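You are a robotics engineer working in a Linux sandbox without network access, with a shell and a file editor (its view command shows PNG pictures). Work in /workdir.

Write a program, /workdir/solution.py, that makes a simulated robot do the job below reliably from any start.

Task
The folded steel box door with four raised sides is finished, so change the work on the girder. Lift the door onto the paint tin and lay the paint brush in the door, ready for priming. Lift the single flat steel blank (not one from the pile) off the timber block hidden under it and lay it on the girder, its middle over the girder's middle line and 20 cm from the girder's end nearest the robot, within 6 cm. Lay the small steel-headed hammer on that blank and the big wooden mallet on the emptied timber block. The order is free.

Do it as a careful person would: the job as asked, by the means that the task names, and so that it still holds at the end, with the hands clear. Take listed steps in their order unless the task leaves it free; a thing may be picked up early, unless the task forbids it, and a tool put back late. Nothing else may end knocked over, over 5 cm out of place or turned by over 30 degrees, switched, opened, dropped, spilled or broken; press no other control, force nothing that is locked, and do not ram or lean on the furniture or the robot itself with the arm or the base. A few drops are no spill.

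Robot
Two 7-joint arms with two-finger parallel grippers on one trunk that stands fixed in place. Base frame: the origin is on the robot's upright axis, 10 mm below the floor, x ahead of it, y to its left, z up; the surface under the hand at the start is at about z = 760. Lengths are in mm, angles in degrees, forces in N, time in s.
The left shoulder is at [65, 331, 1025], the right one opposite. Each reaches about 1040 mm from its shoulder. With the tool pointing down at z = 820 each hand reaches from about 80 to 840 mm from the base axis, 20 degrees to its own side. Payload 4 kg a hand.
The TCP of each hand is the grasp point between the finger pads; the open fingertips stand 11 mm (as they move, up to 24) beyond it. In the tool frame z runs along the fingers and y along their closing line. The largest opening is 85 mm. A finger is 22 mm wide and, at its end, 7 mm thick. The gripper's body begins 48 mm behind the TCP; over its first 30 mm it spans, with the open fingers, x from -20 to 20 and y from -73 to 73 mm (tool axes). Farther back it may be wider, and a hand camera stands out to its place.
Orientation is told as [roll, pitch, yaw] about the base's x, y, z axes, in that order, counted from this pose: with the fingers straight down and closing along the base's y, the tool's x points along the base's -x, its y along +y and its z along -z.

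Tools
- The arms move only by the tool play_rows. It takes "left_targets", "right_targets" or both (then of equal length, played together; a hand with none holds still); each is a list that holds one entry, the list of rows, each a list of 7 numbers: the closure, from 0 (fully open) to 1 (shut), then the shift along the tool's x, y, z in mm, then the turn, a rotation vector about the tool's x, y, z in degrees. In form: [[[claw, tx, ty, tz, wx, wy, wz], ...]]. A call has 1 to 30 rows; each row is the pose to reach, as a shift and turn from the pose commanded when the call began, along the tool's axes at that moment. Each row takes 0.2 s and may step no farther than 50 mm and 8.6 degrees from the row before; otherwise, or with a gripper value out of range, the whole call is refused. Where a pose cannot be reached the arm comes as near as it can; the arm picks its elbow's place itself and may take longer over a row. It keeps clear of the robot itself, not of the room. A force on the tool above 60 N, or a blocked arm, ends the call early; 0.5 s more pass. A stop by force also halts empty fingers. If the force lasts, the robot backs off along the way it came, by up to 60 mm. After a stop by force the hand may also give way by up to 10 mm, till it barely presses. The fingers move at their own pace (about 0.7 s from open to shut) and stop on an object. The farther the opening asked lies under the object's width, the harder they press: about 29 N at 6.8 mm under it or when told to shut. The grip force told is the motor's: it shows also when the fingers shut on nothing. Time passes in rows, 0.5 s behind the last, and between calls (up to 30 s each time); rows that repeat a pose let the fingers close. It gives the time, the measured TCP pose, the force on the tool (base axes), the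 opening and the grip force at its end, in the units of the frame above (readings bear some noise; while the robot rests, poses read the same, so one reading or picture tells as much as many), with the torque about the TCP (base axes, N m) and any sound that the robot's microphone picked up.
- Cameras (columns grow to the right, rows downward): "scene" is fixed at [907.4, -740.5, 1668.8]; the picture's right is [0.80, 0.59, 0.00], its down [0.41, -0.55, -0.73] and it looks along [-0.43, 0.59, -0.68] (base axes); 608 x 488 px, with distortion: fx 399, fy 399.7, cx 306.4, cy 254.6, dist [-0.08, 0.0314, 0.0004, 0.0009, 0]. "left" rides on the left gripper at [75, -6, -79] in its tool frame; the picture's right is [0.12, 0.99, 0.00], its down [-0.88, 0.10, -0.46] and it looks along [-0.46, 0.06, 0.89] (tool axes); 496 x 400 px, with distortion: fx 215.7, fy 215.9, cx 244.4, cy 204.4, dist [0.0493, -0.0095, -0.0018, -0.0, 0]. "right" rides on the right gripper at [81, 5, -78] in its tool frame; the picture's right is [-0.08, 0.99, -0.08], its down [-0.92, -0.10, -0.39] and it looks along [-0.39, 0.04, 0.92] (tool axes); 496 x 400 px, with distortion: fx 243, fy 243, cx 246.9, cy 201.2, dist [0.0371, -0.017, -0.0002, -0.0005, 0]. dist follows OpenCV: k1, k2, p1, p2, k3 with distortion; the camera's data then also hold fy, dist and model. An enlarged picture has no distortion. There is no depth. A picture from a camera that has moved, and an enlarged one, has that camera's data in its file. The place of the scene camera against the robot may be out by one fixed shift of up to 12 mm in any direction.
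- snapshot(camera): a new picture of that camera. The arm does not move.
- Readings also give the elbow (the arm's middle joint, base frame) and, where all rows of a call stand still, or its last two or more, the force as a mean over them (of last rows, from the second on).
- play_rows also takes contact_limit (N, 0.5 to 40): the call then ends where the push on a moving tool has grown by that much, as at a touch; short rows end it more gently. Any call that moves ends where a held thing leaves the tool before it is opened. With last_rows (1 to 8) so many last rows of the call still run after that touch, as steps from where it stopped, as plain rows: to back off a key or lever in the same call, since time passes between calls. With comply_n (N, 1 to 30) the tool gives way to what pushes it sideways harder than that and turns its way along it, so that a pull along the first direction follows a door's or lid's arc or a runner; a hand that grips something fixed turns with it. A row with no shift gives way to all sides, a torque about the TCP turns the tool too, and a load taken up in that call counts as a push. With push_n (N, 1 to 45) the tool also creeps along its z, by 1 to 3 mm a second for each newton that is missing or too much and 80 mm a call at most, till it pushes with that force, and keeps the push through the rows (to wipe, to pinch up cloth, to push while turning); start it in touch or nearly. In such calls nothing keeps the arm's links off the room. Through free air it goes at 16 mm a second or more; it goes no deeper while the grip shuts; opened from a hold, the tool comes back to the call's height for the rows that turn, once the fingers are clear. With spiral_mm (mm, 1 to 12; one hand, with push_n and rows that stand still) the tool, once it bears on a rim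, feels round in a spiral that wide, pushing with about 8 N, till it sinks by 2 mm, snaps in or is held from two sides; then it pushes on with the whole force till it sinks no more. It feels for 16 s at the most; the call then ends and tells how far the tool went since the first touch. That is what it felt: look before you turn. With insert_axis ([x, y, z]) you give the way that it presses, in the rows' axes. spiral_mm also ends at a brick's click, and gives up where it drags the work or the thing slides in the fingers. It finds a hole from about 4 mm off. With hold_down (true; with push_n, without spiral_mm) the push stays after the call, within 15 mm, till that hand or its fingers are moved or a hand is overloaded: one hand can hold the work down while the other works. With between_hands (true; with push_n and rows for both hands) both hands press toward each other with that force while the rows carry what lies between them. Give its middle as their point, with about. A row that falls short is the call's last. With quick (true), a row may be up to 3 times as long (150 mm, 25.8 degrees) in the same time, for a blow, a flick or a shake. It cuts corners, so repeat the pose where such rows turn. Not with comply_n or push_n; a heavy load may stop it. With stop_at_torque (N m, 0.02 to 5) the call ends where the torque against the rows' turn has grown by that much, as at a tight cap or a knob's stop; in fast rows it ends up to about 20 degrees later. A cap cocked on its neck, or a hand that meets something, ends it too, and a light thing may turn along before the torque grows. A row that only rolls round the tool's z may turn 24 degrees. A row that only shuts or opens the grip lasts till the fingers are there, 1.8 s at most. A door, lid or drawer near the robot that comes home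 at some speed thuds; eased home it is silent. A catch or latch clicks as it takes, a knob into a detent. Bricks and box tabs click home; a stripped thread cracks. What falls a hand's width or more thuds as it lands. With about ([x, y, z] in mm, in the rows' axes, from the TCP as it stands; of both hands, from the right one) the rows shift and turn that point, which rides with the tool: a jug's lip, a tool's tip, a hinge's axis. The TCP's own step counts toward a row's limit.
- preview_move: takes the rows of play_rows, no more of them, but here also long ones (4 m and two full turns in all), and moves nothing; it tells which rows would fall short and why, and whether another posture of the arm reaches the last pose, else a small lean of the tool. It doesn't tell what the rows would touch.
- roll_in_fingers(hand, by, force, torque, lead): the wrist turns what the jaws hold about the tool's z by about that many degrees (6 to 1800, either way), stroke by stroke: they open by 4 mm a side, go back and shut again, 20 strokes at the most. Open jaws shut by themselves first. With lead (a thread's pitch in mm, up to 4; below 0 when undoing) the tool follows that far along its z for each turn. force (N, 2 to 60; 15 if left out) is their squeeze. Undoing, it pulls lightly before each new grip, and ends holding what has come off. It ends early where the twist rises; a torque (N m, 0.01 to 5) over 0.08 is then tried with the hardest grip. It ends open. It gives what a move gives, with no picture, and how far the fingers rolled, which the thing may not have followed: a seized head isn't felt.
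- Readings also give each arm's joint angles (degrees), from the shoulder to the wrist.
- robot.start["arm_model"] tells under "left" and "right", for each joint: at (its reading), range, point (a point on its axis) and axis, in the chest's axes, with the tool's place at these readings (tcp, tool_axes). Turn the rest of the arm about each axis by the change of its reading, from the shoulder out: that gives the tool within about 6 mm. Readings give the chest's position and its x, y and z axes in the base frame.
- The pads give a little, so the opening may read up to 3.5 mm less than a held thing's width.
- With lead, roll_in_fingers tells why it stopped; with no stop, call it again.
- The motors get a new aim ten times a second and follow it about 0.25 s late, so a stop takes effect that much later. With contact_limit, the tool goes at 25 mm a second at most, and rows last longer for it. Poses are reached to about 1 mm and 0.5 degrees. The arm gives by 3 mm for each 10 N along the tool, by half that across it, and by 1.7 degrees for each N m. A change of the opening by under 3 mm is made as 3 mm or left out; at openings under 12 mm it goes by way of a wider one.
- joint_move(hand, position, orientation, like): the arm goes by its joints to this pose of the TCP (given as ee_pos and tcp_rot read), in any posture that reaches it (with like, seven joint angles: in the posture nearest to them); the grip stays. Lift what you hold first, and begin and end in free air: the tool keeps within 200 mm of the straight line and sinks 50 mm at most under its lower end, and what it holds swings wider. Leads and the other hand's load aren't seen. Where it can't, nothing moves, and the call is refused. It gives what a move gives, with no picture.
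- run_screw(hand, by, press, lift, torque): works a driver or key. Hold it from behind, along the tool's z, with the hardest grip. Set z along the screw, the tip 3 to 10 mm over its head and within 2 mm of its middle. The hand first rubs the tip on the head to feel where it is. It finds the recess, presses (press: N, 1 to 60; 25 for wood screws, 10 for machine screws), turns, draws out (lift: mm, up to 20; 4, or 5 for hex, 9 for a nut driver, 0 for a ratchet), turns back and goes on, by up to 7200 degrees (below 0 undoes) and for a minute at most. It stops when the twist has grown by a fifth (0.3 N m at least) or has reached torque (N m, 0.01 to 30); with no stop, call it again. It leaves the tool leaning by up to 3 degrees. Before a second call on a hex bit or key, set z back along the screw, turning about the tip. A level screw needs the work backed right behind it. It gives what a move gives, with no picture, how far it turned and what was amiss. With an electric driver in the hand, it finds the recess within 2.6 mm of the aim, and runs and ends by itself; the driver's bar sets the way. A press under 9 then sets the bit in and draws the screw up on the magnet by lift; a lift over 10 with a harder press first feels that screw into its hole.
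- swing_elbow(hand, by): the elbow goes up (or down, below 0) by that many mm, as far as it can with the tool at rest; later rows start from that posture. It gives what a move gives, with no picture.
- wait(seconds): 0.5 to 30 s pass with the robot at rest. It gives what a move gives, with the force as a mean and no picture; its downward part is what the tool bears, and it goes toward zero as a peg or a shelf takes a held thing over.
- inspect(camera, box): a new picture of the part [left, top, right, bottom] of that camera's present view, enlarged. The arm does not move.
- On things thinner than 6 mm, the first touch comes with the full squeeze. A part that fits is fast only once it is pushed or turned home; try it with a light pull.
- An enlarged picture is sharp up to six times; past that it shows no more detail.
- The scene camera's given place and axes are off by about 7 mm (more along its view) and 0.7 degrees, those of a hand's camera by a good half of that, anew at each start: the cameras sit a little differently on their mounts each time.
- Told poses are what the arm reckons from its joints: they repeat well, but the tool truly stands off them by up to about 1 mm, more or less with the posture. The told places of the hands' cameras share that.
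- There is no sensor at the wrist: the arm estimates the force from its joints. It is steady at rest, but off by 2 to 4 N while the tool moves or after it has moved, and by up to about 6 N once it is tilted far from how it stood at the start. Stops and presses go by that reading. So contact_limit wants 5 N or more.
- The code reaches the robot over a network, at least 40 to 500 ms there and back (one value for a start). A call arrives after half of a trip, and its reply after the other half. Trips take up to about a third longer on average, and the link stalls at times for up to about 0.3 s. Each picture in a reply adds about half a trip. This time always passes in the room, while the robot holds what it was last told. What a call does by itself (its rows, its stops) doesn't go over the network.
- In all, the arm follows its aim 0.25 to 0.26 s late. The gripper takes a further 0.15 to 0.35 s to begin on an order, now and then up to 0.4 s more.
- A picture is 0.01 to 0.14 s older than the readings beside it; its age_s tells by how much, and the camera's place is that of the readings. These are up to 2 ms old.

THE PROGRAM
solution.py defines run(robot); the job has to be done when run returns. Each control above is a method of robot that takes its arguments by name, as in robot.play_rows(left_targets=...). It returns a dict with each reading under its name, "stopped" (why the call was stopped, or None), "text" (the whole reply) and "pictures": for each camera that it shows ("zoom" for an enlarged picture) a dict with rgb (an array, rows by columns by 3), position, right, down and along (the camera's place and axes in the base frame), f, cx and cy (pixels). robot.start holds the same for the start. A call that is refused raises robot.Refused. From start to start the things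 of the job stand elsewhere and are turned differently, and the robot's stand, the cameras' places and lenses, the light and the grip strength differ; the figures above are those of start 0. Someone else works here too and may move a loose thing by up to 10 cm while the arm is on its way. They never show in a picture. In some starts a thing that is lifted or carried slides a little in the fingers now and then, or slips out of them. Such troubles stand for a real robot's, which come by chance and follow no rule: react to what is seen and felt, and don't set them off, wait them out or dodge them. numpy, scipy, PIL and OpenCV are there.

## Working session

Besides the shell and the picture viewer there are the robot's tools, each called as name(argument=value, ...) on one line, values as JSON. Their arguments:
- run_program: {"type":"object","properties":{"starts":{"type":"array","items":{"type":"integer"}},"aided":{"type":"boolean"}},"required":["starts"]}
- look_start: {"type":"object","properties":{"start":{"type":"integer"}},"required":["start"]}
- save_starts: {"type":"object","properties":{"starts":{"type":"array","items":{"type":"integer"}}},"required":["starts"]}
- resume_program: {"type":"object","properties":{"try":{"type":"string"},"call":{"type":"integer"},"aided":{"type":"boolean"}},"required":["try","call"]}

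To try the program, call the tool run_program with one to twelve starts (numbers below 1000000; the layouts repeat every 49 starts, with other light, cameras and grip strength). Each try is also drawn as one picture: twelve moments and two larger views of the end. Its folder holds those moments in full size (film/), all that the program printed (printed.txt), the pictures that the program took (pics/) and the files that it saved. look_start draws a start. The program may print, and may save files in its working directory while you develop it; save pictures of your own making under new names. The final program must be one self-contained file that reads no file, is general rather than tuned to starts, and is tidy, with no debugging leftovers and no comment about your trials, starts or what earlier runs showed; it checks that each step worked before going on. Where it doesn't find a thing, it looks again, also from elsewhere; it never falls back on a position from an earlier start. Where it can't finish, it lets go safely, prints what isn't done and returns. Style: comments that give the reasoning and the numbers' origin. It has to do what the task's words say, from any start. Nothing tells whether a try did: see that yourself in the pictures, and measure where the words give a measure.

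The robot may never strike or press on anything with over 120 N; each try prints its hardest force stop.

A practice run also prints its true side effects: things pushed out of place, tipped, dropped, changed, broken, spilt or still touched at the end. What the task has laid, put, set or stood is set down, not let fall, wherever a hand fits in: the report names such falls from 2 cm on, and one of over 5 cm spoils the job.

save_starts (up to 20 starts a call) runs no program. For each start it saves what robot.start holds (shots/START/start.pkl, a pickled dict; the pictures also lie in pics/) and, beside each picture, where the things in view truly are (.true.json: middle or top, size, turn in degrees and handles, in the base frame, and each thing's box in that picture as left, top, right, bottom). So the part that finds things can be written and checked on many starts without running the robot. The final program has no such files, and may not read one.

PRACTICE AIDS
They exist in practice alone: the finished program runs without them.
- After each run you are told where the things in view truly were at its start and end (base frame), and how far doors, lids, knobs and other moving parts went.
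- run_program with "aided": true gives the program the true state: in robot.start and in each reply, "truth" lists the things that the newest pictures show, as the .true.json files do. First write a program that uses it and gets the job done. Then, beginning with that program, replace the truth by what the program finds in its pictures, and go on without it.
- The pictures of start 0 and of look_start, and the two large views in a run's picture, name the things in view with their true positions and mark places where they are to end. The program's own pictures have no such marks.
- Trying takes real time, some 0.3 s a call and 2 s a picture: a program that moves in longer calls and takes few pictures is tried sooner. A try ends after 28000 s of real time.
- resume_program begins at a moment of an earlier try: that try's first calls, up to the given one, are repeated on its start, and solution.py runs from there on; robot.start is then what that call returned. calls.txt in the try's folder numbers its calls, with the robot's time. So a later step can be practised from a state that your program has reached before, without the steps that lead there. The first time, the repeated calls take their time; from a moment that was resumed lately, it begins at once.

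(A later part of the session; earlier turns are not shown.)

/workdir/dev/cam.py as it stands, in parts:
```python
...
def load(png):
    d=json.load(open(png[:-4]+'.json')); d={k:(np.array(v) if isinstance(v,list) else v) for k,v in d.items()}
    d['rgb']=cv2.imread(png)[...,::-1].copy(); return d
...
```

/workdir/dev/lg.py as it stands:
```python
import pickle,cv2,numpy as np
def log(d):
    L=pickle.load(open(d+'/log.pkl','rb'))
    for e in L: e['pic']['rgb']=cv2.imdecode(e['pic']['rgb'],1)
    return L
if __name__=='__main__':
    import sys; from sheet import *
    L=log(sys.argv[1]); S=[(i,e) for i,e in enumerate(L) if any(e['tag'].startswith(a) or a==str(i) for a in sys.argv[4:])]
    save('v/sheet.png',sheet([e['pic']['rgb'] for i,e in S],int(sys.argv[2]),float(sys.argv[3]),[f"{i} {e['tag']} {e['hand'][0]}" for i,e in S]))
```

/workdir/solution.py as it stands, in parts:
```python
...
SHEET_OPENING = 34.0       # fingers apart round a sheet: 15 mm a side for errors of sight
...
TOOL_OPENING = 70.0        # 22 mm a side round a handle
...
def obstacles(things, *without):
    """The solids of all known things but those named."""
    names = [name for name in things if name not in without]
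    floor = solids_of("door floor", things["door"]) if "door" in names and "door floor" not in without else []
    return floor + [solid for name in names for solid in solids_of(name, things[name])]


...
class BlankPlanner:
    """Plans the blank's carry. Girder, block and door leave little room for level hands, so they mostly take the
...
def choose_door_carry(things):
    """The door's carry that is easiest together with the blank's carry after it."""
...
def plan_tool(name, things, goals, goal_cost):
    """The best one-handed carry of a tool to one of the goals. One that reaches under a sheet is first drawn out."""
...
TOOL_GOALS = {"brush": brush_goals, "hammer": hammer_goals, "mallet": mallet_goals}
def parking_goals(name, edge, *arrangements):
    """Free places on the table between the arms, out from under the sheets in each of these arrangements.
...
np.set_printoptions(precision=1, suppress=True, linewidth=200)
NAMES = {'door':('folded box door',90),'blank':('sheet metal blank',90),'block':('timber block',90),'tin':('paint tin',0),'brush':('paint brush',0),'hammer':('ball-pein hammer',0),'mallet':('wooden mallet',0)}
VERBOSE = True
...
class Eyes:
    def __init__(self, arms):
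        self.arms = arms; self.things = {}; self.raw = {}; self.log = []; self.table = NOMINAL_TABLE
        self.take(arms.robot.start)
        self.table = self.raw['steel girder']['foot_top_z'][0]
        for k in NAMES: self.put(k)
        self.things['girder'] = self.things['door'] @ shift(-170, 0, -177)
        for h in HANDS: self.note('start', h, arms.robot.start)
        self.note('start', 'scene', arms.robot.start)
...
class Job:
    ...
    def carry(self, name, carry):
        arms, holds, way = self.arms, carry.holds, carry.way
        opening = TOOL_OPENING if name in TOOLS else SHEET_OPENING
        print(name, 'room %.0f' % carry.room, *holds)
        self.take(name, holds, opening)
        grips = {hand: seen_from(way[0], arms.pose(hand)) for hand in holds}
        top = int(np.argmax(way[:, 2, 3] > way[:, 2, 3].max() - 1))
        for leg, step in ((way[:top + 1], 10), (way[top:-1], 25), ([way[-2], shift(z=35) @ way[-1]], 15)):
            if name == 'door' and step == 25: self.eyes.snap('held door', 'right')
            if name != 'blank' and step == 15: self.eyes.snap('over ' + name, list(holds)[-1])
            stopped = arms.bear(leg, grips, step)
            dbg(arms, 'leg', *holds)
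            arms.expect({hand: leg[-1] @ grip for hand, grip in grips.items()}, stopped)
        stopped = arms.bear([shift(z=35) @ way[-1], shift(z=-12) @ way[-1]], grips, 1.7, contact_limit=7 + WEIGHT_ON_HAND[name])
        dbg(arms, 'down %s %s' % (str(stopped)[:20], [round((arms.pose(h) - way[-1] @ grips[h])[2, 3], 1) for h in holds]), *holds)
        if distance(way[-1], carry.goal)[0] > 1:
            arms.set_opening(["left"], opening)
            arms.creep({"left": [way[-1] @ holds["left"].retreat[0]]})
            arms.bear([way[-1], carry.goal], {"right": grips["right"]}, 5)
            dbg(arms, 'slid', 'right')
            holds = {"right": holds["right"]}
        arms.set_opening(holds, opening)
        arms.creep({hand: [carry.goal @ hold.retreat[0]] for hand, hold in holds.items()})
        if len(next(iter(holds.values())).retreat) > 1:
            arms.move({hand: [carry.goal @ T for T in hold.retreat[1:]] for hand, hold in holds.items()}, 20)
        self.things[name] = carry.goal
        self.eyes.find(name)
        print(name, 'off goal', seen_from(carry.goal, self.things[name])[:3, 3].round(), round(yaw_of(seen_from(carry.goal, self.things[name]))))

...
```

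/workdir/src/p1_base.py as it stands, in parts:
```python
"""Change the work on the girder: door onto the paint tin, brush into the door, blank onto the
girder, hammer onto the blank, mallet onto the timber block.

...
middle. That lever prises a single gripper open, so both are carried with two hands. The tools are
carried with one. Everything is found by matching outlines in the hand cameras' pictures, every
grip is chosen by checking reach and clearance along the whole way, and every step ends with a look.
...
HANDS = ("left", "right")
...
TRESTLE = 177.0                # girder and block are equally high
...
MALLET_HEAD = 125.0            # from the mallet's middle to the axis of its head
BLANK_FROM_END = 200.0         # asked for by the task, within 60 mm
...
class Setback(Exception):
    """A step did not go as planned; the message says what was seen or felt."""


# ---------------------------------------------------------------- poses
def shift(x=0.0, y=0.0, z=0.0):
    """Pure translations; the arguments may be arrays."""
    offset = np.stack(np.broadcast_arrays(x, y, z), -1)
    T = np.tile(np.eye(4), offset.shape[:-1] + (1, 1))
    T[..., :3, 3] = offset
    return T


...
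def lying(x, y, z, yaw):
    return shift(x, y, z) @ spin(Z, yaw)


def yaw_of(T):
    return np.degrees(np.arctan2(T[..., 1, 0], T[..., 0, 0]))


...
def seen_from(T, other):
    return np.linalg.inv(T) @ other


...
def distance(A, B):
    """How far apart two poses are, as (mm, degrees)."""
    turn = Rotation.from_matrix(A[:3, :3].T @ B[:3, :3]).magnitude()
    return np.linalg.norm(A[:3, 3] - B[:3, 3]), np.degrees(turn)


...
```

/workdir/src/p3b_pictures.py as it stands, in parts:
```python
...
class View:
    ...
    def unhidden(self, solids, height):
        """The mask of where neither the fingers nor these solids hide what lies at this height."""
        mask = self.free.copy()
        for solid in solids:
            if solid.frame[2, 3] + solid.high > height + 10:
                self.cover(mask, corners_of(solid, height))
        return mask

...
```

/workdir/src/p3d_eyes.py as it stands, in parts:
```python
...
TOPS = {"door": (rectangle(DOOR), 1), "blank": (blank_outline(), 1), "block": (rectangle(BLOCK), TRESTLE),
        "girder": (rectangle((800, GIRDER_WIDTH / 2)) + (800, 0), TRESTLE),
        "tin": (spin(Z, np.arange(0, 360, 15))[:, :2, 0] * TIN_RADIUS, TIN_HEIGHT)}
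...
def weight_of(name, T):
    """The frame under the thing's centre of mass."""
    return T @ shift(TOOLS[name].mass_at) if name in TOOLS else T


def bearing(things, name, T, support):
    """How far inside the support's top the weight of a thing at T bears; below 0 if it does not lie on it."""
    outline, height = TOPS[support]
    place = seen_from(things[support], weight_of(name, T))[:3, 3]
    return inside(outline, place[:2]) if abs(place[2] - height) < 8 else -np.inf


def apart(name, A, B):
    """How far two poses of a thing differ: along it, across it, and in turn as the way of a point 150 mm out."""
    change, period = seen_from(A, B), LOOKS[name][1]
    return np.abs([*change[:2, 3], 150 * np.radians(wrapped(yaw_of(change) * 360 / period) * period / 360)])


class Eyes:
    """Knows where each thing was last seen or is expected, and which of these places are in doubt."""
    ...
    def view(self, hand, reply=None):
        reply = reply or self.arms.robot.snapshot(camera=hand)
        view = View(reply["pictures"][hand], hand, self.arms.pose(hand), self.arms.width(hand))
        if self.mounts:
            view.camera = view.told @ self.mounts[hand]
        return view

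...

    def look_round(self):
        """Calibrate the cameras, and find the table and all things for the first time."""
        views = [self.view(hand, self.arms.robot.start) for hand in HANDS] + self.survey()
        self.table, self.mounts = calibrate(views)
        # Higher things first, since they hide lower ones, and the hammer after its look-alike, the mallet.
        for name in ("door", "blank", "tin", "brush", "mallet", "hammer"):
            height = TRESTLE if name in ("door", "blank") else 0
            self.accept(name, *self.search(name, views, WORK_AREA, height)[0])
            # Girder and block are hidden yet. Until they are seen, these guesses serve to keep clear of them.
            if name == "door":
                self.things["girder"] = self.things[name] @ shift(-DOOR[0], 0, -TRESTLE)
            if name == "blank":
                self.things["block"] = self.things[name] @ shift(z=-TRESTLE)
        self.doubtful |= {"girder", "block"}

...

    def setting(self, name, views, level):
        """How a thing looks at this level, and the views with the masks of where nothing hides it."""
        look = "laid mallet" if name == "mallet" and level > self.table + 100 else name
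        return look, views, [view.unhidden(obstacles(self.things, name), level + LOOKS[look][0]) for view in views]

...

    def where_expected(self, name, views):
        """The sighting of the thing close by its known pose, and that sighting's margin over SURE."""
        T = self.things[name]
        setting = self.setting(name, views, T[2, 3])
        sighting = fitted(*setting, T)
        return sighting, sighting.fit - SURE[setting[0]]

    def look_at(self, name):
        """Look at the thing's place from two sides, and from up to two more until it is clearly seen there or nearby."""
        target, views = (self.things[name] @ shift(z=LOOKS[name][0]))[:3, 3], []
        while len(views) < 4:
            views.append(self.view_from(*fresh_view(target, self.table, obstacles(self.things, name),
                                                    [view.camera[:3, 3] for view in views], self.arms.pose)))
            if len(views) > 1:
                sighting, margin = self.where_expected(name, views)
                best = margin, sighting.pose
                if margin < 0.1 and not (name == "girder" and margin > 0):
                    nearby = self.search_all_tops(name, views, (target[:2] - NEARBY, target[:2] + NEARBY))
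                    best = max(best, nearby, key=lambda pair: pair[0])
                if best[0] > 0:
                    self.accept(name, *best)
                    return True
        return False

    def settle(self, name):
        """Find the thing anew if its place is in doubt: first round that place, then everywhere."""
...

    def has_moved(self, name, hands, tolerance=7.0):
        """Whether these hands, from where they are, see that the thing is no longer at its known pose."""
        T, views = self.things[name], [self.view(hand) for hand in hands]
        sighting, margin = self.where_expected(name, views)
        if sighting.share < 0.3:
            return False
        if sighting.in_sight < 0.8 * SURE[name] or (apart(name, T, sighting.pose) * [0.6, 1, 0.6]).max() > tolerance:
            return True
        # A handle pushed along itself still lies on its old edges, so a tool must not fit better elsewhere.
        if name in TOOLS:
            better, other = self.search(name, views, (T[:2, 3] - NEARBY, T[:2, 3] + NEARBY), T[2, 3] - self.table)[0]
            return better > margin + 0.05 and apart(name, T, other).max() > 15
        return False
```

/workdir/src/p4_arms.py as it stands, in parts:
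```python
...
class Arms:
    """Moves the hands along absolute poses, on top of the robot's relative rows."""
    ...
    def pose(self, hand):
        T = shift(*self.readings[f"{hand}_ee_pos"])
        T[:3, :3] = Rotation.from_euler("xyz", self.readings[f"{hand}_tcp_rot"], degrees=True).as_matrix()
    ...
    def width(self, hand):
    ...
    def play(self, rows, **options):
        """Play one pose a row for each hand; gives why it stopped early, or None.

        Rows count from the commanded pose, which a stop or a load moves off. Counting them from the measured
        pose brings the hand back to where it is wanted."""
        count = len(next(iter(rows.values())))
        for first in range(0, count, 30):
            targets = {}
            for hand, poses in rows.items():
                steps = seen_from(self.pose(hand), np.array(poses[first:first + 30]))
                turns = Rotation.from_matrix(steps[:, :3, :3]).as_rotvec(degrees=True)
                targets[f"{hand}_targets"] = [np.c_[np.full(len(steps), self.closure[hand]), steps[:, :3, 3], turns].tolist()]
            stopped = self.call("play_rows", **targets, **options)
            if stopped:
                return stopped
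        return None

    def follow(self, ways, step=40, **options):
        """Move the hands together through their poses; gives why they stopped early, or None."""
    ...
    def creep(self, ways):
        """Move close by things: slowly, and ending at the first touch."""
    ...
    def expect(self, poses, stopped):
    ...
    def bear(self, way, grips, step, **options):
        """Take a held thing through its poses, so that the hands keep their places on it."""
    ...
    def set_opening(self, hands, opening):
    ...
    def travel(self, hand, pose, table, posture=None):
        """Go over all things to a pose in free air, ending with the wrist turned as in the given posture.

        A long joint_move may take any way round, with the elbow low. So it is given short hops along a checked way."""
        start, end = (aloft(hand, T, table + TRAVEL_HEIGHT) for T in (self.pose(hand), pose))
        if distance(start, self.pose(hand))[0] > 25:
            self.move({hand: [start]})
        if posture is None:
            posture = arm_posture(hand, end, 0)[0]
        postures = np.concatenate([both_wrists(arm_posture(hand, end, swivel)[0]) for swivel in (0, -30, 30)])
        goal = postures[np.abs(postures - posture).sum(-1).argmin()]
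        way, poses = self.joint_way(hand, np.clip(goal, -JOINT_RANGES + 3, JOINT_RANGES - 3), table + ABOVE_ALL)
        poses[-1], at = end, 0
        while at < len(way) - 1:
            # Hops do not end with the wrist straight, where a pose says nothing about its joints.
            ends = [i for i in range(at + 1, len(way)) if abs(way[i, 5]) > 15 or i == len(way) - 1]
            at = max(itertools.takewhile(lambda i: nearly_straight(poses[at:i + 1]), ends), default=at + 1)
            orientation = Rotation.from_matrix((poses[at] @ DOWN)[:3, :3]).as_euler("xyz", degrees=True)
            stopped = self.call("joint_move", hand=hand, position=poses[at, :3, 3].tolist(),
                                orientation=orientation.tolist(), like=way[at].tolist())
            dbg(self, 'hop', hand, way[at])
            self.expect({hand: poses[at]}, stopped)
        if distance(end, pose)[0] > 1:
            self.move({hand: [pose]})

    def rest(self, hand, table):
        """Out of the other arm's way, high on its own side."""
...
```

```bash
cd /workdir && cat > src/p5_job.py <<'EOF'


# ---------------------------------------------------------------- the job
# support: what it is to end on. after: the step that has to be done before. in_the_way: the tool that it may shut in.
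# held: the openings that show a good grip (empty fingers read 0; the pads give by up to 3.5 mm). load: N on each hand.
Step = namedtuple("Step", "words support after in_the_way held load")
# The order is free. The brush goes in first, while the door still lies firmly on the girder.
STEPS = {"brush": Step("the brush in the door", "door", None, None, (15, 36), 1),
         "door": Step("the door on the tin", "tin", None, "hammer", (0.5, 7), 5),
         "blank": Step("the blank on the girder", "girder", "door", "mallet", (0.5, 7), 5),
         "hammer": Step("the hammer on the blank", "blank", "blank", None, (17, 31), 3),
         "mallet": Step("the mallet on the timber block", "block", "blank", None, (17, 33), 8)}
EASY = 18.0                # room that is worth no detour to improve on
HOPELESS = -25.0           # room at which the hand would surely touch, or fall short
ATTEMPTS = 6


class Job:
    def __init__(self, robot):
        self.arms = Arms(robot)
        self.eyes = Eyes(self.arms)
        self.things = self.eyes.things
        self.false_alarms = set()      # things that seemed moved from close by, but proved not to be
        self.edge = None

    def work(self):
        self.eyes.look_round()
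        # The table's edge runs square to the girder, and each tool has its weight over the table.
        self.edge = min((seen_from(self.things["girder"], weight_of(name, self.things[name]))[0, 3]
                         for name in TOOLS if name not in self.eyes.doubtful), default=0)
        for name in STEPS:
            self.step(name)
        # A later step may have disturbed an earlier one, so each is looked at once more, and mended if need be.
        self.eyes.doubtful.update(STEPS)
        for name in STEPS:
            self.step(name)

    def done(self, name):
        """Whether the thing was last seen where the task wants it."""
        support = STEPS[name].support
        if name not in self.things or {name, support} & self.eyes.doubtful:
            return False
        T = self.things[name]
        if name == "blank":       # 15 of the 60 mm allowed are kept for errors of sight
            return distance(T, self.things["girder"] @ shift(BLANK_FROM_END, 0, TRESTLE))[0] < 45
        return bearing(self.things, name, T, support) > 20

    def step(self, name):
        """Carry and look until the thing is seen in its place."""
        step = STEPS[name]
        if step.after and not self.done(step.after):
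            return
        try:
            for _ in range(ATTEMPTS):
                self.eyes.settle(step.support)
                self.eyes.settle(name)
                if self.done(name):
                    return
                self.attempt(*self.next_carry(name))
        except Setback as setback:
            print(f"Cannot get {step.words}: {setback}.")

    def attempt(self, name, carry, support):
        """One carry, and a look at what came of it."""
        before, moved = dict(self.things), None
        riders = [tool for tool in TOOLS if name in TOPS and bearing(before, tool, before[tool], name) > 0]
        try:
            self.carry(name, carry, support)
        except Setback as setback:
            print(f"While moving the {name}: {setback}.")
            moved = setback.moved
        for tool in riders:
            self.things[tool] = self.things[name] @ seen_from(before[name], before[tool])
        self.eyes.doubtful.update({name, moved or name, *riders})
        for thing in (moved or name, name, *riders):
            self.eyes.settle(thing)
        if moved and apart(moved, before[moved], self.things[moved]).max() < 5:
            self.false_alarms.add(moved)

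    def plan(self, name, things):
        if name == "door":
            return choose_door_carry(things)
        if name == "blank":
            return BlankPlanner(things).plan(things["door"])
        return plan_tool(name, things, *TOOL_GOALS[name](things))

    def next_carry(self, name):
        """What to carry next for this step, how, and onto what.

        The sheets overhang their supports. A tool that would be hard to take from under one is first put aside."""
        carry, tool = self.plan(name, self.things), STEPS[name].in_the_way
        if tool and tool not in self.eyes.doubtful and self.things[tool][2, 3] < self.eyes.table + 10:
            after = {**self.things, "blank": self.things["girder"] @ shift(BLANK_FROM_END, 0, TRESTLE), name: carry.goal}
            after.pop("brush")
            later = self.plan(tool, after)
            if later.room < EASY:
                aside = plan_tool(tool, self.things, *parking_goals(tool, self.edge, self.things, after))
                if min(aside.room, self.plan(tool, {**after, tool: aside.goal}).room) > later.room + 5:
                    return tool, aside, None
        if carry.room < HOPELESS:
            raise Setback(f"no hand can get at the {name} and take it there")
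        return name, carry, STEPS[name].support

    def check_unmoved(self, name, hands, **options):
        if name not in self.false_alarms and self.eyes.has_moved(name, hands, **options):
            raise Setback(f"the {name} is no longer where it was seen", moved=name)

    def holding(self, name, hands):
        least, most = STEPS[name].held
        return [hand for hand in hands if least <= self.arms.width(hand) <= most]

    def take(self, name, holds, opening):
        """Bring the hands into their grips and shut them. On any trouble they come out the way they went in."""
        arms, table = self.arms, self.eyes.table
        for hand in HANDS:
            if hand not in holds or hand == "right" and len(holds) == 2:
                arms.rest(hand, table)
        for hand, hold in holds.items():
            arms.travel(hand, hold.approach[0], table, hold.posture)
        arms.set_opening(holds, opening)
        passed = 0
        try:
            for passed in (0, 1):
                if not (name == "blank" and passed):      # level cameras see the sheet edge on
                    self.check_unmoved(name, holds)
                arms.creep({hand: [hold.approach[passed + 1]] for hand, hold in holds.items()})
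            arms.set_opening(holds, 0)
            if len(self.holding(name, holds)) < len(holds):
                raise Setback("the fingers did not shut on it")
        except Setback:
            arms.set_opening(holds, opening)
            arms.follow({hand: hold.approach[passed::-1] for hand, hold in holds.items()}, 10)
            raise

    def carry(self, name, carry, support):
        """Take the thing, carry it and set it down. If that fails on the way, it is put back where it lay."""
        arms, holds, way = self.arms, carry.holds, carry.way
        opening = TOOL_OPENING if name in TOOLS else SHEET_OPENING
        self.take(name, holds, opening)
        grips = {hand: seen_from(way[0], arms.pose(hand)) for hand in holds}
        try:
            self.take_across(name, way, grips, support)
            self.set_down(name, way[-1], grips)
        except Setback:
            self.take_back(name, carry, grips, opening)
            raise
        self.things[name] = lying(*carry.goal[:2, 3], (carry.goal @ shift(MALLET_HEAD))[2, 3], yaw_of(carry.goal))
        if distance(way[-1], carry.goal)[0] > 1:      # the right hand draws the door the rest of the way
            self.let_go({"left": [way[-1] @ T for T in holds["left"].retreat]}, opening)
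            arms.bear([way[-1], carry.goal], {"right": grips["right"]}, 5)
            holds = {"right": holds["right"]}
        self.let_go({hand: [carry.goal @ T for T in hold.retreat] for hand, hold in holds.items()}, opening)

    def let_go(self, ways, opening):
        self.arms.set_opening(ways, opening)
        self.arms.follow({hand: way[:1] for hand, way in ways.items()}, 6)
        if any(len(way) > 1 for way in ways.values()):
            self.arms.follow({hand: way[1:] for hand, way in ways.items()}, 20)

    def take_across(self, name, way, grips, support):
        """Lift slowly, go across and come down to just over the goal, minding the grip and the support."""
        def go(poses, step):
            stopped = self.arms.bear(poses, grips, step)
            if len(self.holding(name, grips)) < len(grips):
                raise Setback("it slipped out of the fingers")
            self.arms.expect({hand: poses[-1] @ grip for hand, grip in grips.items()}, stopped)

        top = int(np.argmax(way[:, 2, 3] > way[:, 2, 3].max() - 1))
        go(way[:top + 1], 10)
        if name == "door":        # later it hides the tin
            self.check_unmoved(support, ["right"], tolerance=10, held={name: way[top]})
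        go(way[top:-1], 25)
        if name in TOOLS and support:
            self.check_unmoved(support, grips, tolerance=12, held={name: way[-2]})
        go([way[-2], shift(z=35) @ way[-1]], 15)

    def set_down(self, name, goal, grips):
        """Lower the thing until it is felt to bear, which has to be at about the expected height."""
        hand, grip = next(iter(grips.items()))
        over, under = shift(z=35) @ goal, shift(z=-10 if name == "blank" else -18) @ goal
        for _ in range(2):
            # At 1.7 mm a row the arm's lag adds 2 mm, or 7 N, to the push.
            touched = self.arms.bear([over, under], grips, 1.7, contact_limit=7 + STEPS[name].load)
            height = (self.arms.pose(hand) - goal @ grip)[2, 3]
            if height < 12:
                # The blank gives too softly for a touch to be felt, but the girder cannot have gone.
                if touched or name == "blank":
                    return
                raise Setback("nothing was felt under it")
            self.arms.bear([shift(z=height) @ goal, over], grips, 5)
        raise Setback(f"it met something {height:.0f} mm over its place")

    def take_back(self, name, carry, grips, opening):
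        """Go back along the way and let go where the thing lay. A hand that has lost its tool only opens and rises."""
        arms, way, holding = self.arms, carry.way, self.holding(name, grips)
        hand = (holding or list(grips))[0]
        here = arms.pose(hand) @ np.linalg.inv(grips[hand])
        detours = [distance(a, here)[0] + distance(here, b)[0] - distance(a, b)[0] for a, b in zip(way, way[1:])]
        passed = int(np.argmin(detours))
        if not holding and here[2, 3] > way[0, 2, 3] + 15 and name != "blank":
            arms.set_opening(grips, opening)
            self.things[name] = lying(*here[:2, 3], way[0, 2, 3], yaw_of(here))
            return
        arms.bear([here, *way[passed:0:-1], shift(z=10) @ way[0]], grips, 15)
        arms.bear([shift(z=10) @ way[0], way[0]], grips, 1.7, contact_limit=7 + STEPS[name].load)
        self.let_go({hand: hold.approach[1::-1] for hand, hold in carry.holds.items()}, opening)

    def finish(self):
        """Take the hands clear, and say what is not done."""
        for hand in HANDS:
            try:
                self.arms.rest(hand, self.eyes.table)
            except Setback as setback:
                print(f"The {hand} hand is not back at rest: {setback}.")
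        undone = [step.words for name, step in STEPS.items() if not self.done(name)]
        print("Not done: " + "; ".join(undone) + "." if undone else "All five things are seen in their places.")


def run(robot):
    job = Job(robot)
    try:
        job.work()
    except Setback as setback:
        print(f"Cannot go on: {setback}.")
    job.finish()
EOF
python - <<'EOF'
import sys; sys.path.insert(0,'dev'); from ed import *
sub('src/p1_base.py',('''the message says what was seen or felt."""
''','''the message says what was seen or felt."""

    def __init__(self, message, moved=None):
        super().__init__(message)
        self.moved = moved        # the thing that seems to have been moved, if any
'''))
sub('src/p3d_eyes.py',("def setting(self, name, views, level):","def setting(self, name, views, level, held=None):"),
("        return look, views, [view.unhidden(obstacles(self.things, name), level","        solids = obstacles({**self.things, **(held or {})}, name)\n        return look, views, [view.unhidden(solids, level"),
("def where_expected(self, name, views):","def where_expected(self, name, views, held=None):"),("views, T[2, 3])\n","views, T[2, 3], held)\n"),
("tolerance=7.0):","tolerance=7.0, held=None):"),
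("""no longer at its known pose.\"\"\"
""","""no longer at its known pose.

        `held` gives the present pose of what they hold, since that hides part of the view.\"\"\"
"""),
("""        sighting, margin = self.where_expected(name, views)
        if sighting.share""","""        sighting, margin = self.where_expected(name, views, held)
        if sighting.share"""))
sub('src/p4_arms.py',("            dbg(self, 'hop', hand, way[at])\n",""))
EOF
cat > dev/spy.py <<'EOF'


# ======== development instrumentation (appended by mk.sh spy)
import pickle, time
np.set_printoptions(precision=1, suppress=True, linewidth=200)
NAMES = {'door':('folded box door',90),'blank':('sheet metal blank',90),'block':('timber block',90),'tin':('paint tin',0),'brush':('paint brush',0),'hammer':('ball-pein hammer',0),'mallet':('wooden mallet',0),'girder':('steel girder',90)}
RAW, LOG, TAG = {}, [], ['start']
def dbg(*a): print(*a, file=open('dbg.txt', 'a'))
def true_pose(k):
    t = RAW.get(NAMES[k][0])
    if t: return lying(*t['centre'], t['yaw'] + NAMES[k][1]) @ shift(-800 * (k == 'girder'))
def terr(k, T):
    return '' if true_pose(k) is None else 'err %s tilt %s' % (apart(k, true_pose(k), T).round(), RAW[NAMES[k][0]]['tilt'])
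def wrap(cls, name):
    def deco(f):
        old = getattr(cls, name); setattr(cls, name, lambda self, *a, **k: f(old, self, *a, **k))
    return deco
@wrap(Eyes, 'view')
def _(old, self, hand, reply=None):
    tag = 'start' if reply else TAG[0]
    reply = reply or self.arms.robot.snapshot(camera=hand)
    for t in reply.get('truth') or []:
        o = RAW.get(t['name'])
        if o and t['name'] in [v[0] for v in NAMES.values()] and np.linalg.norm(np.subtract(o['centre'], t['centre'])) > 3: dbg('   truth moved', t['name'], o['centre'], t['centre'], t['yaw'], t['tilt'])
        RAW[t['name']] = t
    pic = dict(reply['pictures'][hand]); pic['rgb'] = cv2.imencode('.png', pic['rgb'])[1]
    e = dict(tag=tag, hand=hand, pic=pic, poses={k: self.arms.pose(k) for k in HANDS}, widths={k: self.arms.width(k) for k in HANDS},
             raw={k: v for k, v in RAW.items() if 'moves' not in v}, things=dict(self.things), girder=LOG[0] if LOG else (true_pose('door') @ shift(-166, 0, -178) if RAW else None))
    LOG.append(e['girder']); pickle.dump(e, open('log.pkls', 'ab'))
    return old(self, hand, reply)
@wrap(Eyes, 'survey')
def _(old, self, askew=0):
    TAG[0] = 'resurvey x' if askew else 'survey'; return old(self, askew)
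@wrap(Eyes, 'look_round')
def _(old, self):
    old(self); dbg('table %.1f' % self.table, RAW and RAW['steel girder']['foot_top_z'][0])
@wrap(Eyes, 'accept')
def _(old, self, name, margin, pose):
    dbg(' seen', name, '#%d margin %.2f' % (len(LOG), margin), pose[:3, 3].round(), round(yaw_of(pose)), terr(name, pose)); old(self, name, margin, pose)
@wrap(Eyes, 'look_at')
def _(old, self, name):
    TAG[0] = 'find ' + name; r = old(self, name)
    if not r: dbg(' NOT SEEN', name, len(LOG))
    return r
@wrap(Eyes, 'where_expected')
def _(old, self, name, views, held=None):
    s, m = old(self, name, views, held); dbg('  %s #%d fit %.2f share %.2f in_sight %.2f' % (TAG[0], len(LOG), *s[:3]), apart(name, self.things[name], s.pose).round()); return s, m
@wrap(Eyes, 'has_moved')
def _(old, self, name, hands, **k):
    TAG[0] = ('support ' if k else 'confirm ') + name; return old(self, name, hands, **k)
@wrap(Job, 'carry')
def _(old, self, name, carry, support):
    dbg('CARRY', name, 'to', support, 'room %.0f' % carry.room, *carry.holds, 'goal', carry.goal[:3, 3].round(), 'cpu %.0f' % time.process_time()); return old(self, name, carry, support)
CALLS = [0]
@wrap(Arms, 'call')
def _(old, self, control, **k):
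    s = old(self, control, **k); l = self.readings; CALLS[0] += 1
    for h in HANDS:
        if h + '_targets' in k and (s or self.closure[h] > 0.9) or s and k.get('hand') == h:
            dbg(f"   c{CALLS[0] + len(LOG) - 2} t={l['t']:.0f} {h[0]} p={np.round(l[h+'_ee_pos']).astype(int).tolist()} F={np.round(l[h+'_wrist_force']).astype(int).tolist()} w={l[h+'_grip_width']} g={l[h+'_finger_force']:.0f}", (s or '')[:70])
    return s
EOF
cat > mk.sh <<'EOF'
#!/bin/bash
cd /workdir
cat src/p*.py > solution.py
if [ "$1" = spy ]; then cat dev/spy.py >> solution.py; fi
python -c "import ast;ast.parse(open('solution.py').read())" && wc -l solution.py
EOF
python - <<'EOF'
import sys; sys.path.insert(0,'/workdir/dev'); from ed import *
sub('/workdir/dev/lg.py',("    L=pickle.load(open(d+'/log.pkl','rb'))\n","""    import os
    if os.path.exists(d+'/log.pkl'): L=pickle.load(open(d+'/log.pkl','rb'))
    else:
        L=[]; f=open(d+'/log.pkls','rb')
        while f.peek(1): L.append(pickle.load(f))
"""))
EOF
./mk.sh spy
```

```text
1674 solution.py
```

run_program(starts=[42,58,64,73], aided=true)

```text
start 42: the program ran to its end; ended at 644 s after 246 calls; force stops 0; side effects: none; picture: runs/012_start42/film.png
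truly, at the start (base frame, mm): folded box door middle [604.0, -61.0, 925.0], turned -90.0 degrees; paint tin middle [630.0, -399.0, 827.0], turned 115.0 degrees; paint brush middle [276.0, -155.0, 756.0], turned -87.0 degrees; sheet metal blank middle [506.0, 319.0, 925.0], turned -90.0 degrees; steel girder middle [1239.0, -60.0, 836.0], turned -90.0 degrees; ball-pein hammer middle [293.0, -506.0, 759.0], turned -9.0 degrees; wooden mallet middle [275.0, 228.0, 779.0], turned -90.0 degrees; timber block middle [506.0, 319.0, 836.0], turned -90.0 degrees; right side flange of the seventh blank middle [505.0, 157.0, 925.0], turned to 0.0 degrees (shut 0.0, open 90.0); right side hem of the seventh blank middle [505.0, 128.0, 925.0], turned to 0.0 degrees (shut 0.0, open 90.0); left side hem of the folded box door middle [605.0, 76.0, 966.0], turned to 172.0 degrees (shut 0.0, open 90.0); lock end hem of the folded box door middle [436.0, -61.0, 966.0], turned to 172.0 degrees (shut 0.0, open 90.0); left side flange of the folded box door middle [605.0, 77.0, 948.0], turned to 90.0 degrees (shut 0.0, open 90.0); lock end flange of the folded box door middle [435.0, -61.0, 948.0], turned to 90.0 degrees (shut 0.0, open 90.0); right side hem of the folded box door middle [604.0, -199.0, 966.0], turned to 172.0 degrees (shut 0.0, open 90.0); lock end flange of the seventh blank middle [314.0, 319.0, 925.0], turned to 0.0 degrees (shut 0.0, open 90.0)
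truly, at the end (base frame, mm): folded box door middle [630.0, -417.0, 906.0], turned -106.0 degrees; paint tin middle [630.0, -399.0, 827.0], turned 115.0 degrees; paint brush middle [632.0, -418.0, 915.0], turned -61.0 degrees; sheet metal blank middle [506.0, 319.0, 925.0], turned -90.0 degrees; steel girder middle [1239.0, -60.0, 836.0], turned -90.0 degrees; ball-pein hammer middle [293.0, -506.0, 759.0], turned -9.0 degrees; wooden mallet middle [275.0, 228.0, 779.0], turned -90.0 degrees; left side hem of the seventh blank middle [506.0, 509.0, 925.0], turned to -0.0 degrees (shut 0.0, open 90.0); lock end hem of the folded box door middle [468.0, -371.0, 947.0], turned to 172.0 degrees (shut 0.0, open 90.0); left side flange of the seventh blank middle [506.0, 480.0, 925.0], turned to -0.0 degrees (shut 0.0, open 90.0); lock end flange of the folded box door middle [467.0, -371.0, 929.0], turned to 90.0 degrees (shut 0.0, open 90.0); lock end flange of the seventh blank middle [314.0, 319.0, 925.0], turned to 0.0 degrees (shut 0.0, open 90.0); lock end hem of the seventh blank middle [285.0, 319.0, 925.0], turned to 0.0 degrees (shut 0.0, open 90.0); right side hem of the folded box door middle [592.0, -549.0, 947.0], turned to 172.1 degrees (shut 0.0, open 90.0); right side flange of the folded box door middle [592.0, -550.0, 929.0], turned to 89.9 degrees (shut 0.0, open 90.0)
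truly, parts that move: right side flange of the seventh blank turns from 0 (shut) to 90 (open) degrees: 0 at the start, 0 to 0 on the way, 0 at the end; right side hem of the seventh blank turns from 0 (shut) to 90 (open) degrees: 0 at the start, 0 to 0 on the way, 0 at the end; left side hem of the folded box door turns from 0 (shut) to 90 (open) degrees: 172 at the start, 172 to 172 on the way, 172 at the end; lock end hem of the folded box door turns from 0 (shut) to 90 (open) degrees: 172 at the start, 172 to 172 on the way, 172 at the end; left side flange of the folded box door turns from 0 (shut) to 90 (open) degrees: 90 at the start, 90 to 90 on the way, 90 at the end; lock end flange of the folded box door turns from 0 (shut) to 90 (open) degrees: 90 at the start, 90 to 90 on the way, 90 at the end; right side hem of the folded box door turns from 0 (shut) to 90 (open) degrees: 172 at the start, 172 to 172.1 on the way, 172.1 at the end; lock end flange of the seventh blank turns from 0 (shut) to 90 (open) degrees: 0 at the start, 0 to 0 on the way, 0 at the end
While moving the brush: it slipped out of the fingers.
While moving the blank: joint_move was refused: it found no way there; nothing moved.
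While moving the blank: joint_move was refused: it found no way there; nothing moved.
While moving the blank: joint_move was refused: it found no way there; nothing moved.
While moving the blank: joint_move was refused: it found no way there; nothing moved.
While moving the blank: joint_move was refused: it found no way there; nothing moved.
While moving the blank: joint_move was refused: it found no way there; nothing moved.
While moving the blank: joint_move was refused: it found no way there; nothing moved.
While moving the blank: joint_move was refused: it found no way there; nothing moved.
While moving the blank: joint_move was refused: it found no way there; nothing moved.
While moving the blank: joint_move was refused: it found no way there; nothing moved.
While moving the blank: joint_move was refused: it found no way there; nothing moved.
While moving the blank: joint_move was refused: it found no way there; nothing moved.
Not done: the blank on the girder; the hammer on the blank; the mallet on the timber block.

start 58: the program ran to its end; ended at 868 s after 265 calls; force stops 0; side effects: none; picture: runs/012_start58/film.png
truly, at the start (base frame, mm): folded box door middle [780.0, 138.0, 932.0], turned -88.0 degrees; paint tin middle [873.0, -434.0, 834.0], turned -81.0 degrees; paint brush middle [447.0, -101.0, 763.0], turned 81.0 degrees; sheet metal blank middle [665.0, 513.0, 932.0], turned -88.0 degrees; steel girder middle [1414.0, 167.0, 843.0], turned -88.0 degrees; ball-pein hammer middle [489.0, -312.0, 766.0], turned 13.0 degrees; wooden mallet middle [408.0, 281.0, 786.0], turned -170.0 degrees; timber block middle [665.0, 513.0, 843.0], turned -88.0 degrees; lock end hem of the folded box door middle [612.0, 132.0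, 972.0], turned to 172.0 degrees (shut 0.0, open 90.0); lock end flange of the folded box door middle [611.0, 131.0, 955.0], turned to 90.0 degrees (shut 0.0, open 90.0); lock end hem of the seventh blank middle [444.0, 505.0, 932.0], turned to 0.0 degrees (shut 0.0, open 90.0); lock end flange of the seventh blank middle [473.0, 506.0, 932.0], turned to 0.0 degrees (shut 0.0, open 90.0); right side hem of the seventh blank middle [672.0, 323.0, 932.0], turned to 0.0 degrees (shut 0.0, open 90.0); right side flange of the seventh blank middle [671.0, 352.0, 932.0], turned to 0.0 degrees (shut 0.0, open 90.0); right side hem of the folded box door middle [785.0, 1.0, 972.0], turned to 172.0 degrees (shut 0.0, open 90.0); right side flange of the folded box door middle [785.0, 0.0, 955.0], turned to 90.0 degrees (shut 0.0, open 90.0)
truly, at the end (base frame, mm): folded box door middle [872.0, -434.0, 913.0], turned -111.0 degrees; paint tin middle [873.0, -434.0, 834.0], turned -81.0 degrees; paint brush middle [868.0, -432.0, 922.0], turned 128.0 degrees; sheet metal blank middle [813.0, 144.0, 932.0], turned -80.0 degrees; steel girder middle [1414.0, 167.0, 843.0], turned -88.0 degrees; ball-pein hammer middle [803.0, 133.0, 944.0], turned 152.0 degrees; wooden mallet middle [601.0, 512.0, 955.0], turned 2.0 degrees; timber block middle [665.0, 513.0, 843.0], turned -88.0 degrees
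truly, parts that move: lock end hem of the folded box door turns from 0 (shut) to 90 (open) degrees: 172 at the start, 172 to 172 on the way, 172 at the end; lock end flange of the folded box door turns from 0 (shut) to 90 (open) degrees: 90 at the start, 90 to 90 on the way, 90 at the end; lock end hem of the seventh blank turns from 0 (shut) to 90 (open) degrees: 0 at the start, 0 to 0 on the way, -0 at the end; lock end flange of the seventh blank turns from 0 (shut) to 90 (open) degrees: 0 at the start, 0 to 0 on the way, -0 at the end; right side hem of the seventh blank turns from 0 (shut) to 90 (open) degrees: 0 at the start, 0 to 0 on the way, -0 at the end; right side flange of the seventh blank turns from 0 (shut) to 90 (open) degrees: 0 at the start, 0 to 0 on the way, 0 at the end; right side hem of the folded box door turns from 0 (shut) to 90 (open) degrees: 172 at the start, 172 to 172.1 on the way, 172.1 at the end; right side flange of the folded box door turns from 0 (shut) to 90 (open) degrees: 90 at the start, 90 to 90 on the way, 90 at the end
While moving the brush: it slipped out of the fingers.
While moving the mallet: the left hand fell short by 10 mm and 1 degrees.
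All five things are seen in their places.

start 64: the program ran to its end; ended at 646 s after 212 calls; force stops 0; side effects: none; picture: runs/012_start64/film.png
truly, at the start (base frame, mm): folded box door middle [731.0, 18.0, 918.0], turned -96.0 degrees; paint tin middle [534.0, -430.0, 819.0], turned 9.0 degrees; paint brush middle [468.0, -127.0, 749.0], turned 170.0 degrees; sheet metal blank middle [670.0, 406.0, 918.0], turned -96.0 degrees; steel girder middle [1363.0, -44.0, 829.0], turned -96.0 degrees; ball-pein hammer middle [352.0, -392.0, 752.0], turned 86.0 degrees; wooden mallet middle [415.0, 131.0, 772.0], turned 85.0 degrees; timber block middle [670.0, 406.0, 829.0], turned -96.0 degrees; lock end hem of the folded box door middle [563.0, 36.0, 958.0], turned to 172.0 degrees (shut 0.0, open 90.0); lock end flange of the folded box door middle [563.0, 36.0, 941.0], turned to 90.0 degrees (shut 0.0, open 90.0); lock end hem of the seventh blank middle [451.0, 429.0, 918.0], turned to 0.0 degrees (shut 0.0, open 90.0); lock end flange of the seventh blank middle [480.0, 426.0, 918.0], turned to 0.0 degrees (shut 0.0, open 90.0); right side hem of the folded box door middle [717.0, -119.0, 958.0], turned to 172.0 degrees (shut 0.0, open 90.0); right side hem of the seventh blank middle [651.0, 217.0, 918.0], turned to 0.0 degrees (shut 0.0, open 90.0); right side flange of the folded box door middle [717.0, -119.0, 941.0], turned to 90.0 degrees (shut 0.0, open 90.0); right side flange of the seventh blank middle [654.0, 246.0, 918.0], turned to 0.0 degrees (shut 0.0, open 90.0)
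truly, at the end (base frame, mm): folded box door middle [536.0, -429.0, 899.0], turned -96.0 degrees; paint brush middle [534.0, -429.0, 908.0], turned 173.0 degrees; sheet metal blank middle [762.0, 2.0, 918.0], turned -104.0 degrees; steel girder middle [1363.0, -44.0, 829.0], turned -96.0 degrees; ball-pein hammer middle [692.0, 39.0, 930.0], turned -156.0 degrees; wooden mallet middle [606.0, 413.0, 940.0], turned -6.0 degrees; timber block middle [670.0, 406.0, 829.0], turned -96.0 degrees; lock end hem of the folded box door middle [369.0, -411.0, 939.0], turned to 172.0 degrees (shut 0.0, open 90.0); lock end flange of the folded box door middle [368.0, -411.0, 922.0], turned to 90.0 degrees (shut 0.0, open 90.0); right side hem of the folded box door middle [522.0, -566.0, 939.0], turned to 172.0 degrees (shut 0.0, open 90.0); right side flange of the folded box door middle [522.0, -567.0, 922.0], turned to 89.9 degrees (shut 0.0, open 90.0); left side hem of the folded box door middle [550.0, -292.0, 939.0], turned to 172.1 degrees (shut 0.0, open 90.0); left side flange of the folded box door middle [551.0, -291.0, 922.0], turned to 90.0 degrees (shut 0.0, open 90.0); hinge end hem of the folded box door middle [703.0, -447.0, 939.0], turned to 172.0 degrees (shut 0.0, open 90.0); hinge end flange of the folded box door middle [704.0, -447.0, 922.0], turned to 90.0 degrees (shut 0.0, open 90.0)
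truly, parts that move: lock end hem of the folded box door turns from 0 (shut) to 90 (open) degrees: 172 at the start, 172 to 172 on the way, 172 at the end; lock end flange of the folded box door turns from 0 (shut) to 90 (open) degrees: 90 at the start, 90 to 90 on the way, 90 at the end; lock end hem of the seventh blank turns from 0 (shut) to 90 (open) degrees: 0 at the start, 0 to 0 on the way, -0 at the end; lock end flange of the seventh blank turns from 0 (shut) to 90 (open) degrees: 0 at the start, 0 to 0 on the way, -0 at the end; right side hem of the folded box door turns from 0 (shut) to 90 (open) degrees: 172 at the start, 172 to 172 on the way, 172 at the end; right side hem of the seventh blank turns from 0 (shut) to 90 (open) degrees: 0 at the start, 0 to 0 on the way, -0 at the end; right side flange of the folded box door turns from 0 (shut) to 90 (open) degrees: 90 at the start, 89.9 to 90 on the way, 89.9 at the end; right side flange of the seventh blank turns from 0 (shut) to 90 (open) degrees: 0 at the start, 0 to 0 on the way, -0 at the end
All five things are seen in their places.

start 73: the program ran to its end; ended at 550 s after 190 calls; force stops 0; side effects: none; picture: runs/012_start73/film.png
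truly, at the start (base frame, mm): folded box door middle [649.0, 157.0, 930.0], turned -88.0 degrees; paint tin middle [729.0, -433.0, 831.0], turned -139.0 degrees; paint brush middle [275.0, 116.0, 761.0], turned -118.0 degrees; sheet metal blank middle [536.0, 534.0, 930.0], turned -88.0 degrees; steel girder middle [1283.0, 182.0, 841.0], turned -88.0 degrees; ball-pein hammer middle [379.0, -438.0, 764.0], turned 101.0 degrees; wooden mallet middle [523.0, 332.0, 784.0], turned -167.0 degrees; timber block middle [536.0, 534.0, 841.0], turned -88.0 degrees; right side hem of the folded box door middle [653.0, 20.0, 970.0], turned to 172.0 degrees (shut 0.0, open 90.0); lock end hem of the folded box door middle [480.0, 152.0, 970.0], turned to 172.0 degrees (shut 0.0, open 90.0); right side flange of the folded box door middle [653.0, 19.0, 953.0], turned to 90.0 degrees (shut 0.0, open 90.0); lock end flange of the folded box door middle [480.0, 152.0, 953.0], turned to 90.0 degrees (shut 0.0, open 90.0); right side hem of the seventh blank middle [542.0, 344.0, 930.0], turned to 0.0 degrees (shut 0.0, open 90.0); right side flange of the seventh blank middle [541.0, 373.0, 930.0], turned to 0.0 degrees (shut 0.0, open 90.0); lock end hem of the seventh blank middle [315.0, 527.0, 930.0], turned to 0.0 degrees (shut 0.0, open 90.0); left side hem of the folded box door middle [644.0, 295.0, 970.0], turned to 172.0 degrees (shut 0.0, open 90.0)
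truly, at the end (base frame, mm): folded box door middle [730.0, -432.0, 911.0], turned -112.0 degrees; paint tin middle [729.0, -433.0, 831.0], turned -139.0 degrees; paint brush middle [728.0, -433.0, 920.0], turned -97.0 degrees; sheet metal blank middle [699.0, 139.0, 930.0], turned -88.0 degrees; steel girder middle [1283.0, 182.0, 841.0], turned -88.0 degrees; ball-pein hammer middle [688.0, 133.0, 942.0], turned 108.0 degrees; wooden mallet middle [525.0, 515.0, 957.0], turned 10.0 degrees; timber block middle [536.0, 534.0, 841.0], turned -88.0 degrees; lock end hem of the folded box door middle [574.0, -368.0, 951.0], turned to 172.0 degrees (shut 0.0, open 90.0); lock end flange of the folded box door middle [573.0, -368.0, 934.0], turned to 90.0 degrees (shut 0.0, open 90.0); right side hem of the folded box door middle [678.0, -559.0, 951.0], turned to 172.0 degrees (shut 0.0, open 90.0); right side flange of the folded box door middle [677.0, -560.0, 934.0], turned to 90.0 degrees (shut 0.0, open 90.0)
truly, parts that move: right side hem of the folded box door turns from 0 (shut) to 90 (open) degrees: 172 at the start, 172 to 172 on the way, 172 at the end; lock end hem of the folded box door turns from 0 (shut) to 90 (open) degrees: 172 at the start, 172 to 172 on the way, 172 at the end; right side flange of the folded box door turns from 0 (shut) to 90 (open) degrees: 90 at the start, 90 to 90 on the way, 90 at the end; lock end flange of the folded box door turns from 0 (shut) to 90 (open) degrees: 90 at the start, 90 to 90 on the way, 90 at the end; right side hem of the seventh blank turns from 0 (shut) to 90 (open) degrees: 0 at the start, 0 to 0 on the way, -0 at the end; right side flange of the seventh blank turns from 0 (shut) to 90 (open) degrees: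 0 at the start, 0 to 0 on the way, 0 at the end; lock end hem of the seventh blank turns from 0 (shut) to 90 (open) degrees: 0 at the start, 0 to 0 on the way, -0 at the end; left side hem of the folded box door turns from 0 (shut) to 90 (open) degrees: 172 at the start, 172 to 172 on the way, 172 at the end
All five things are seen in their places.
```

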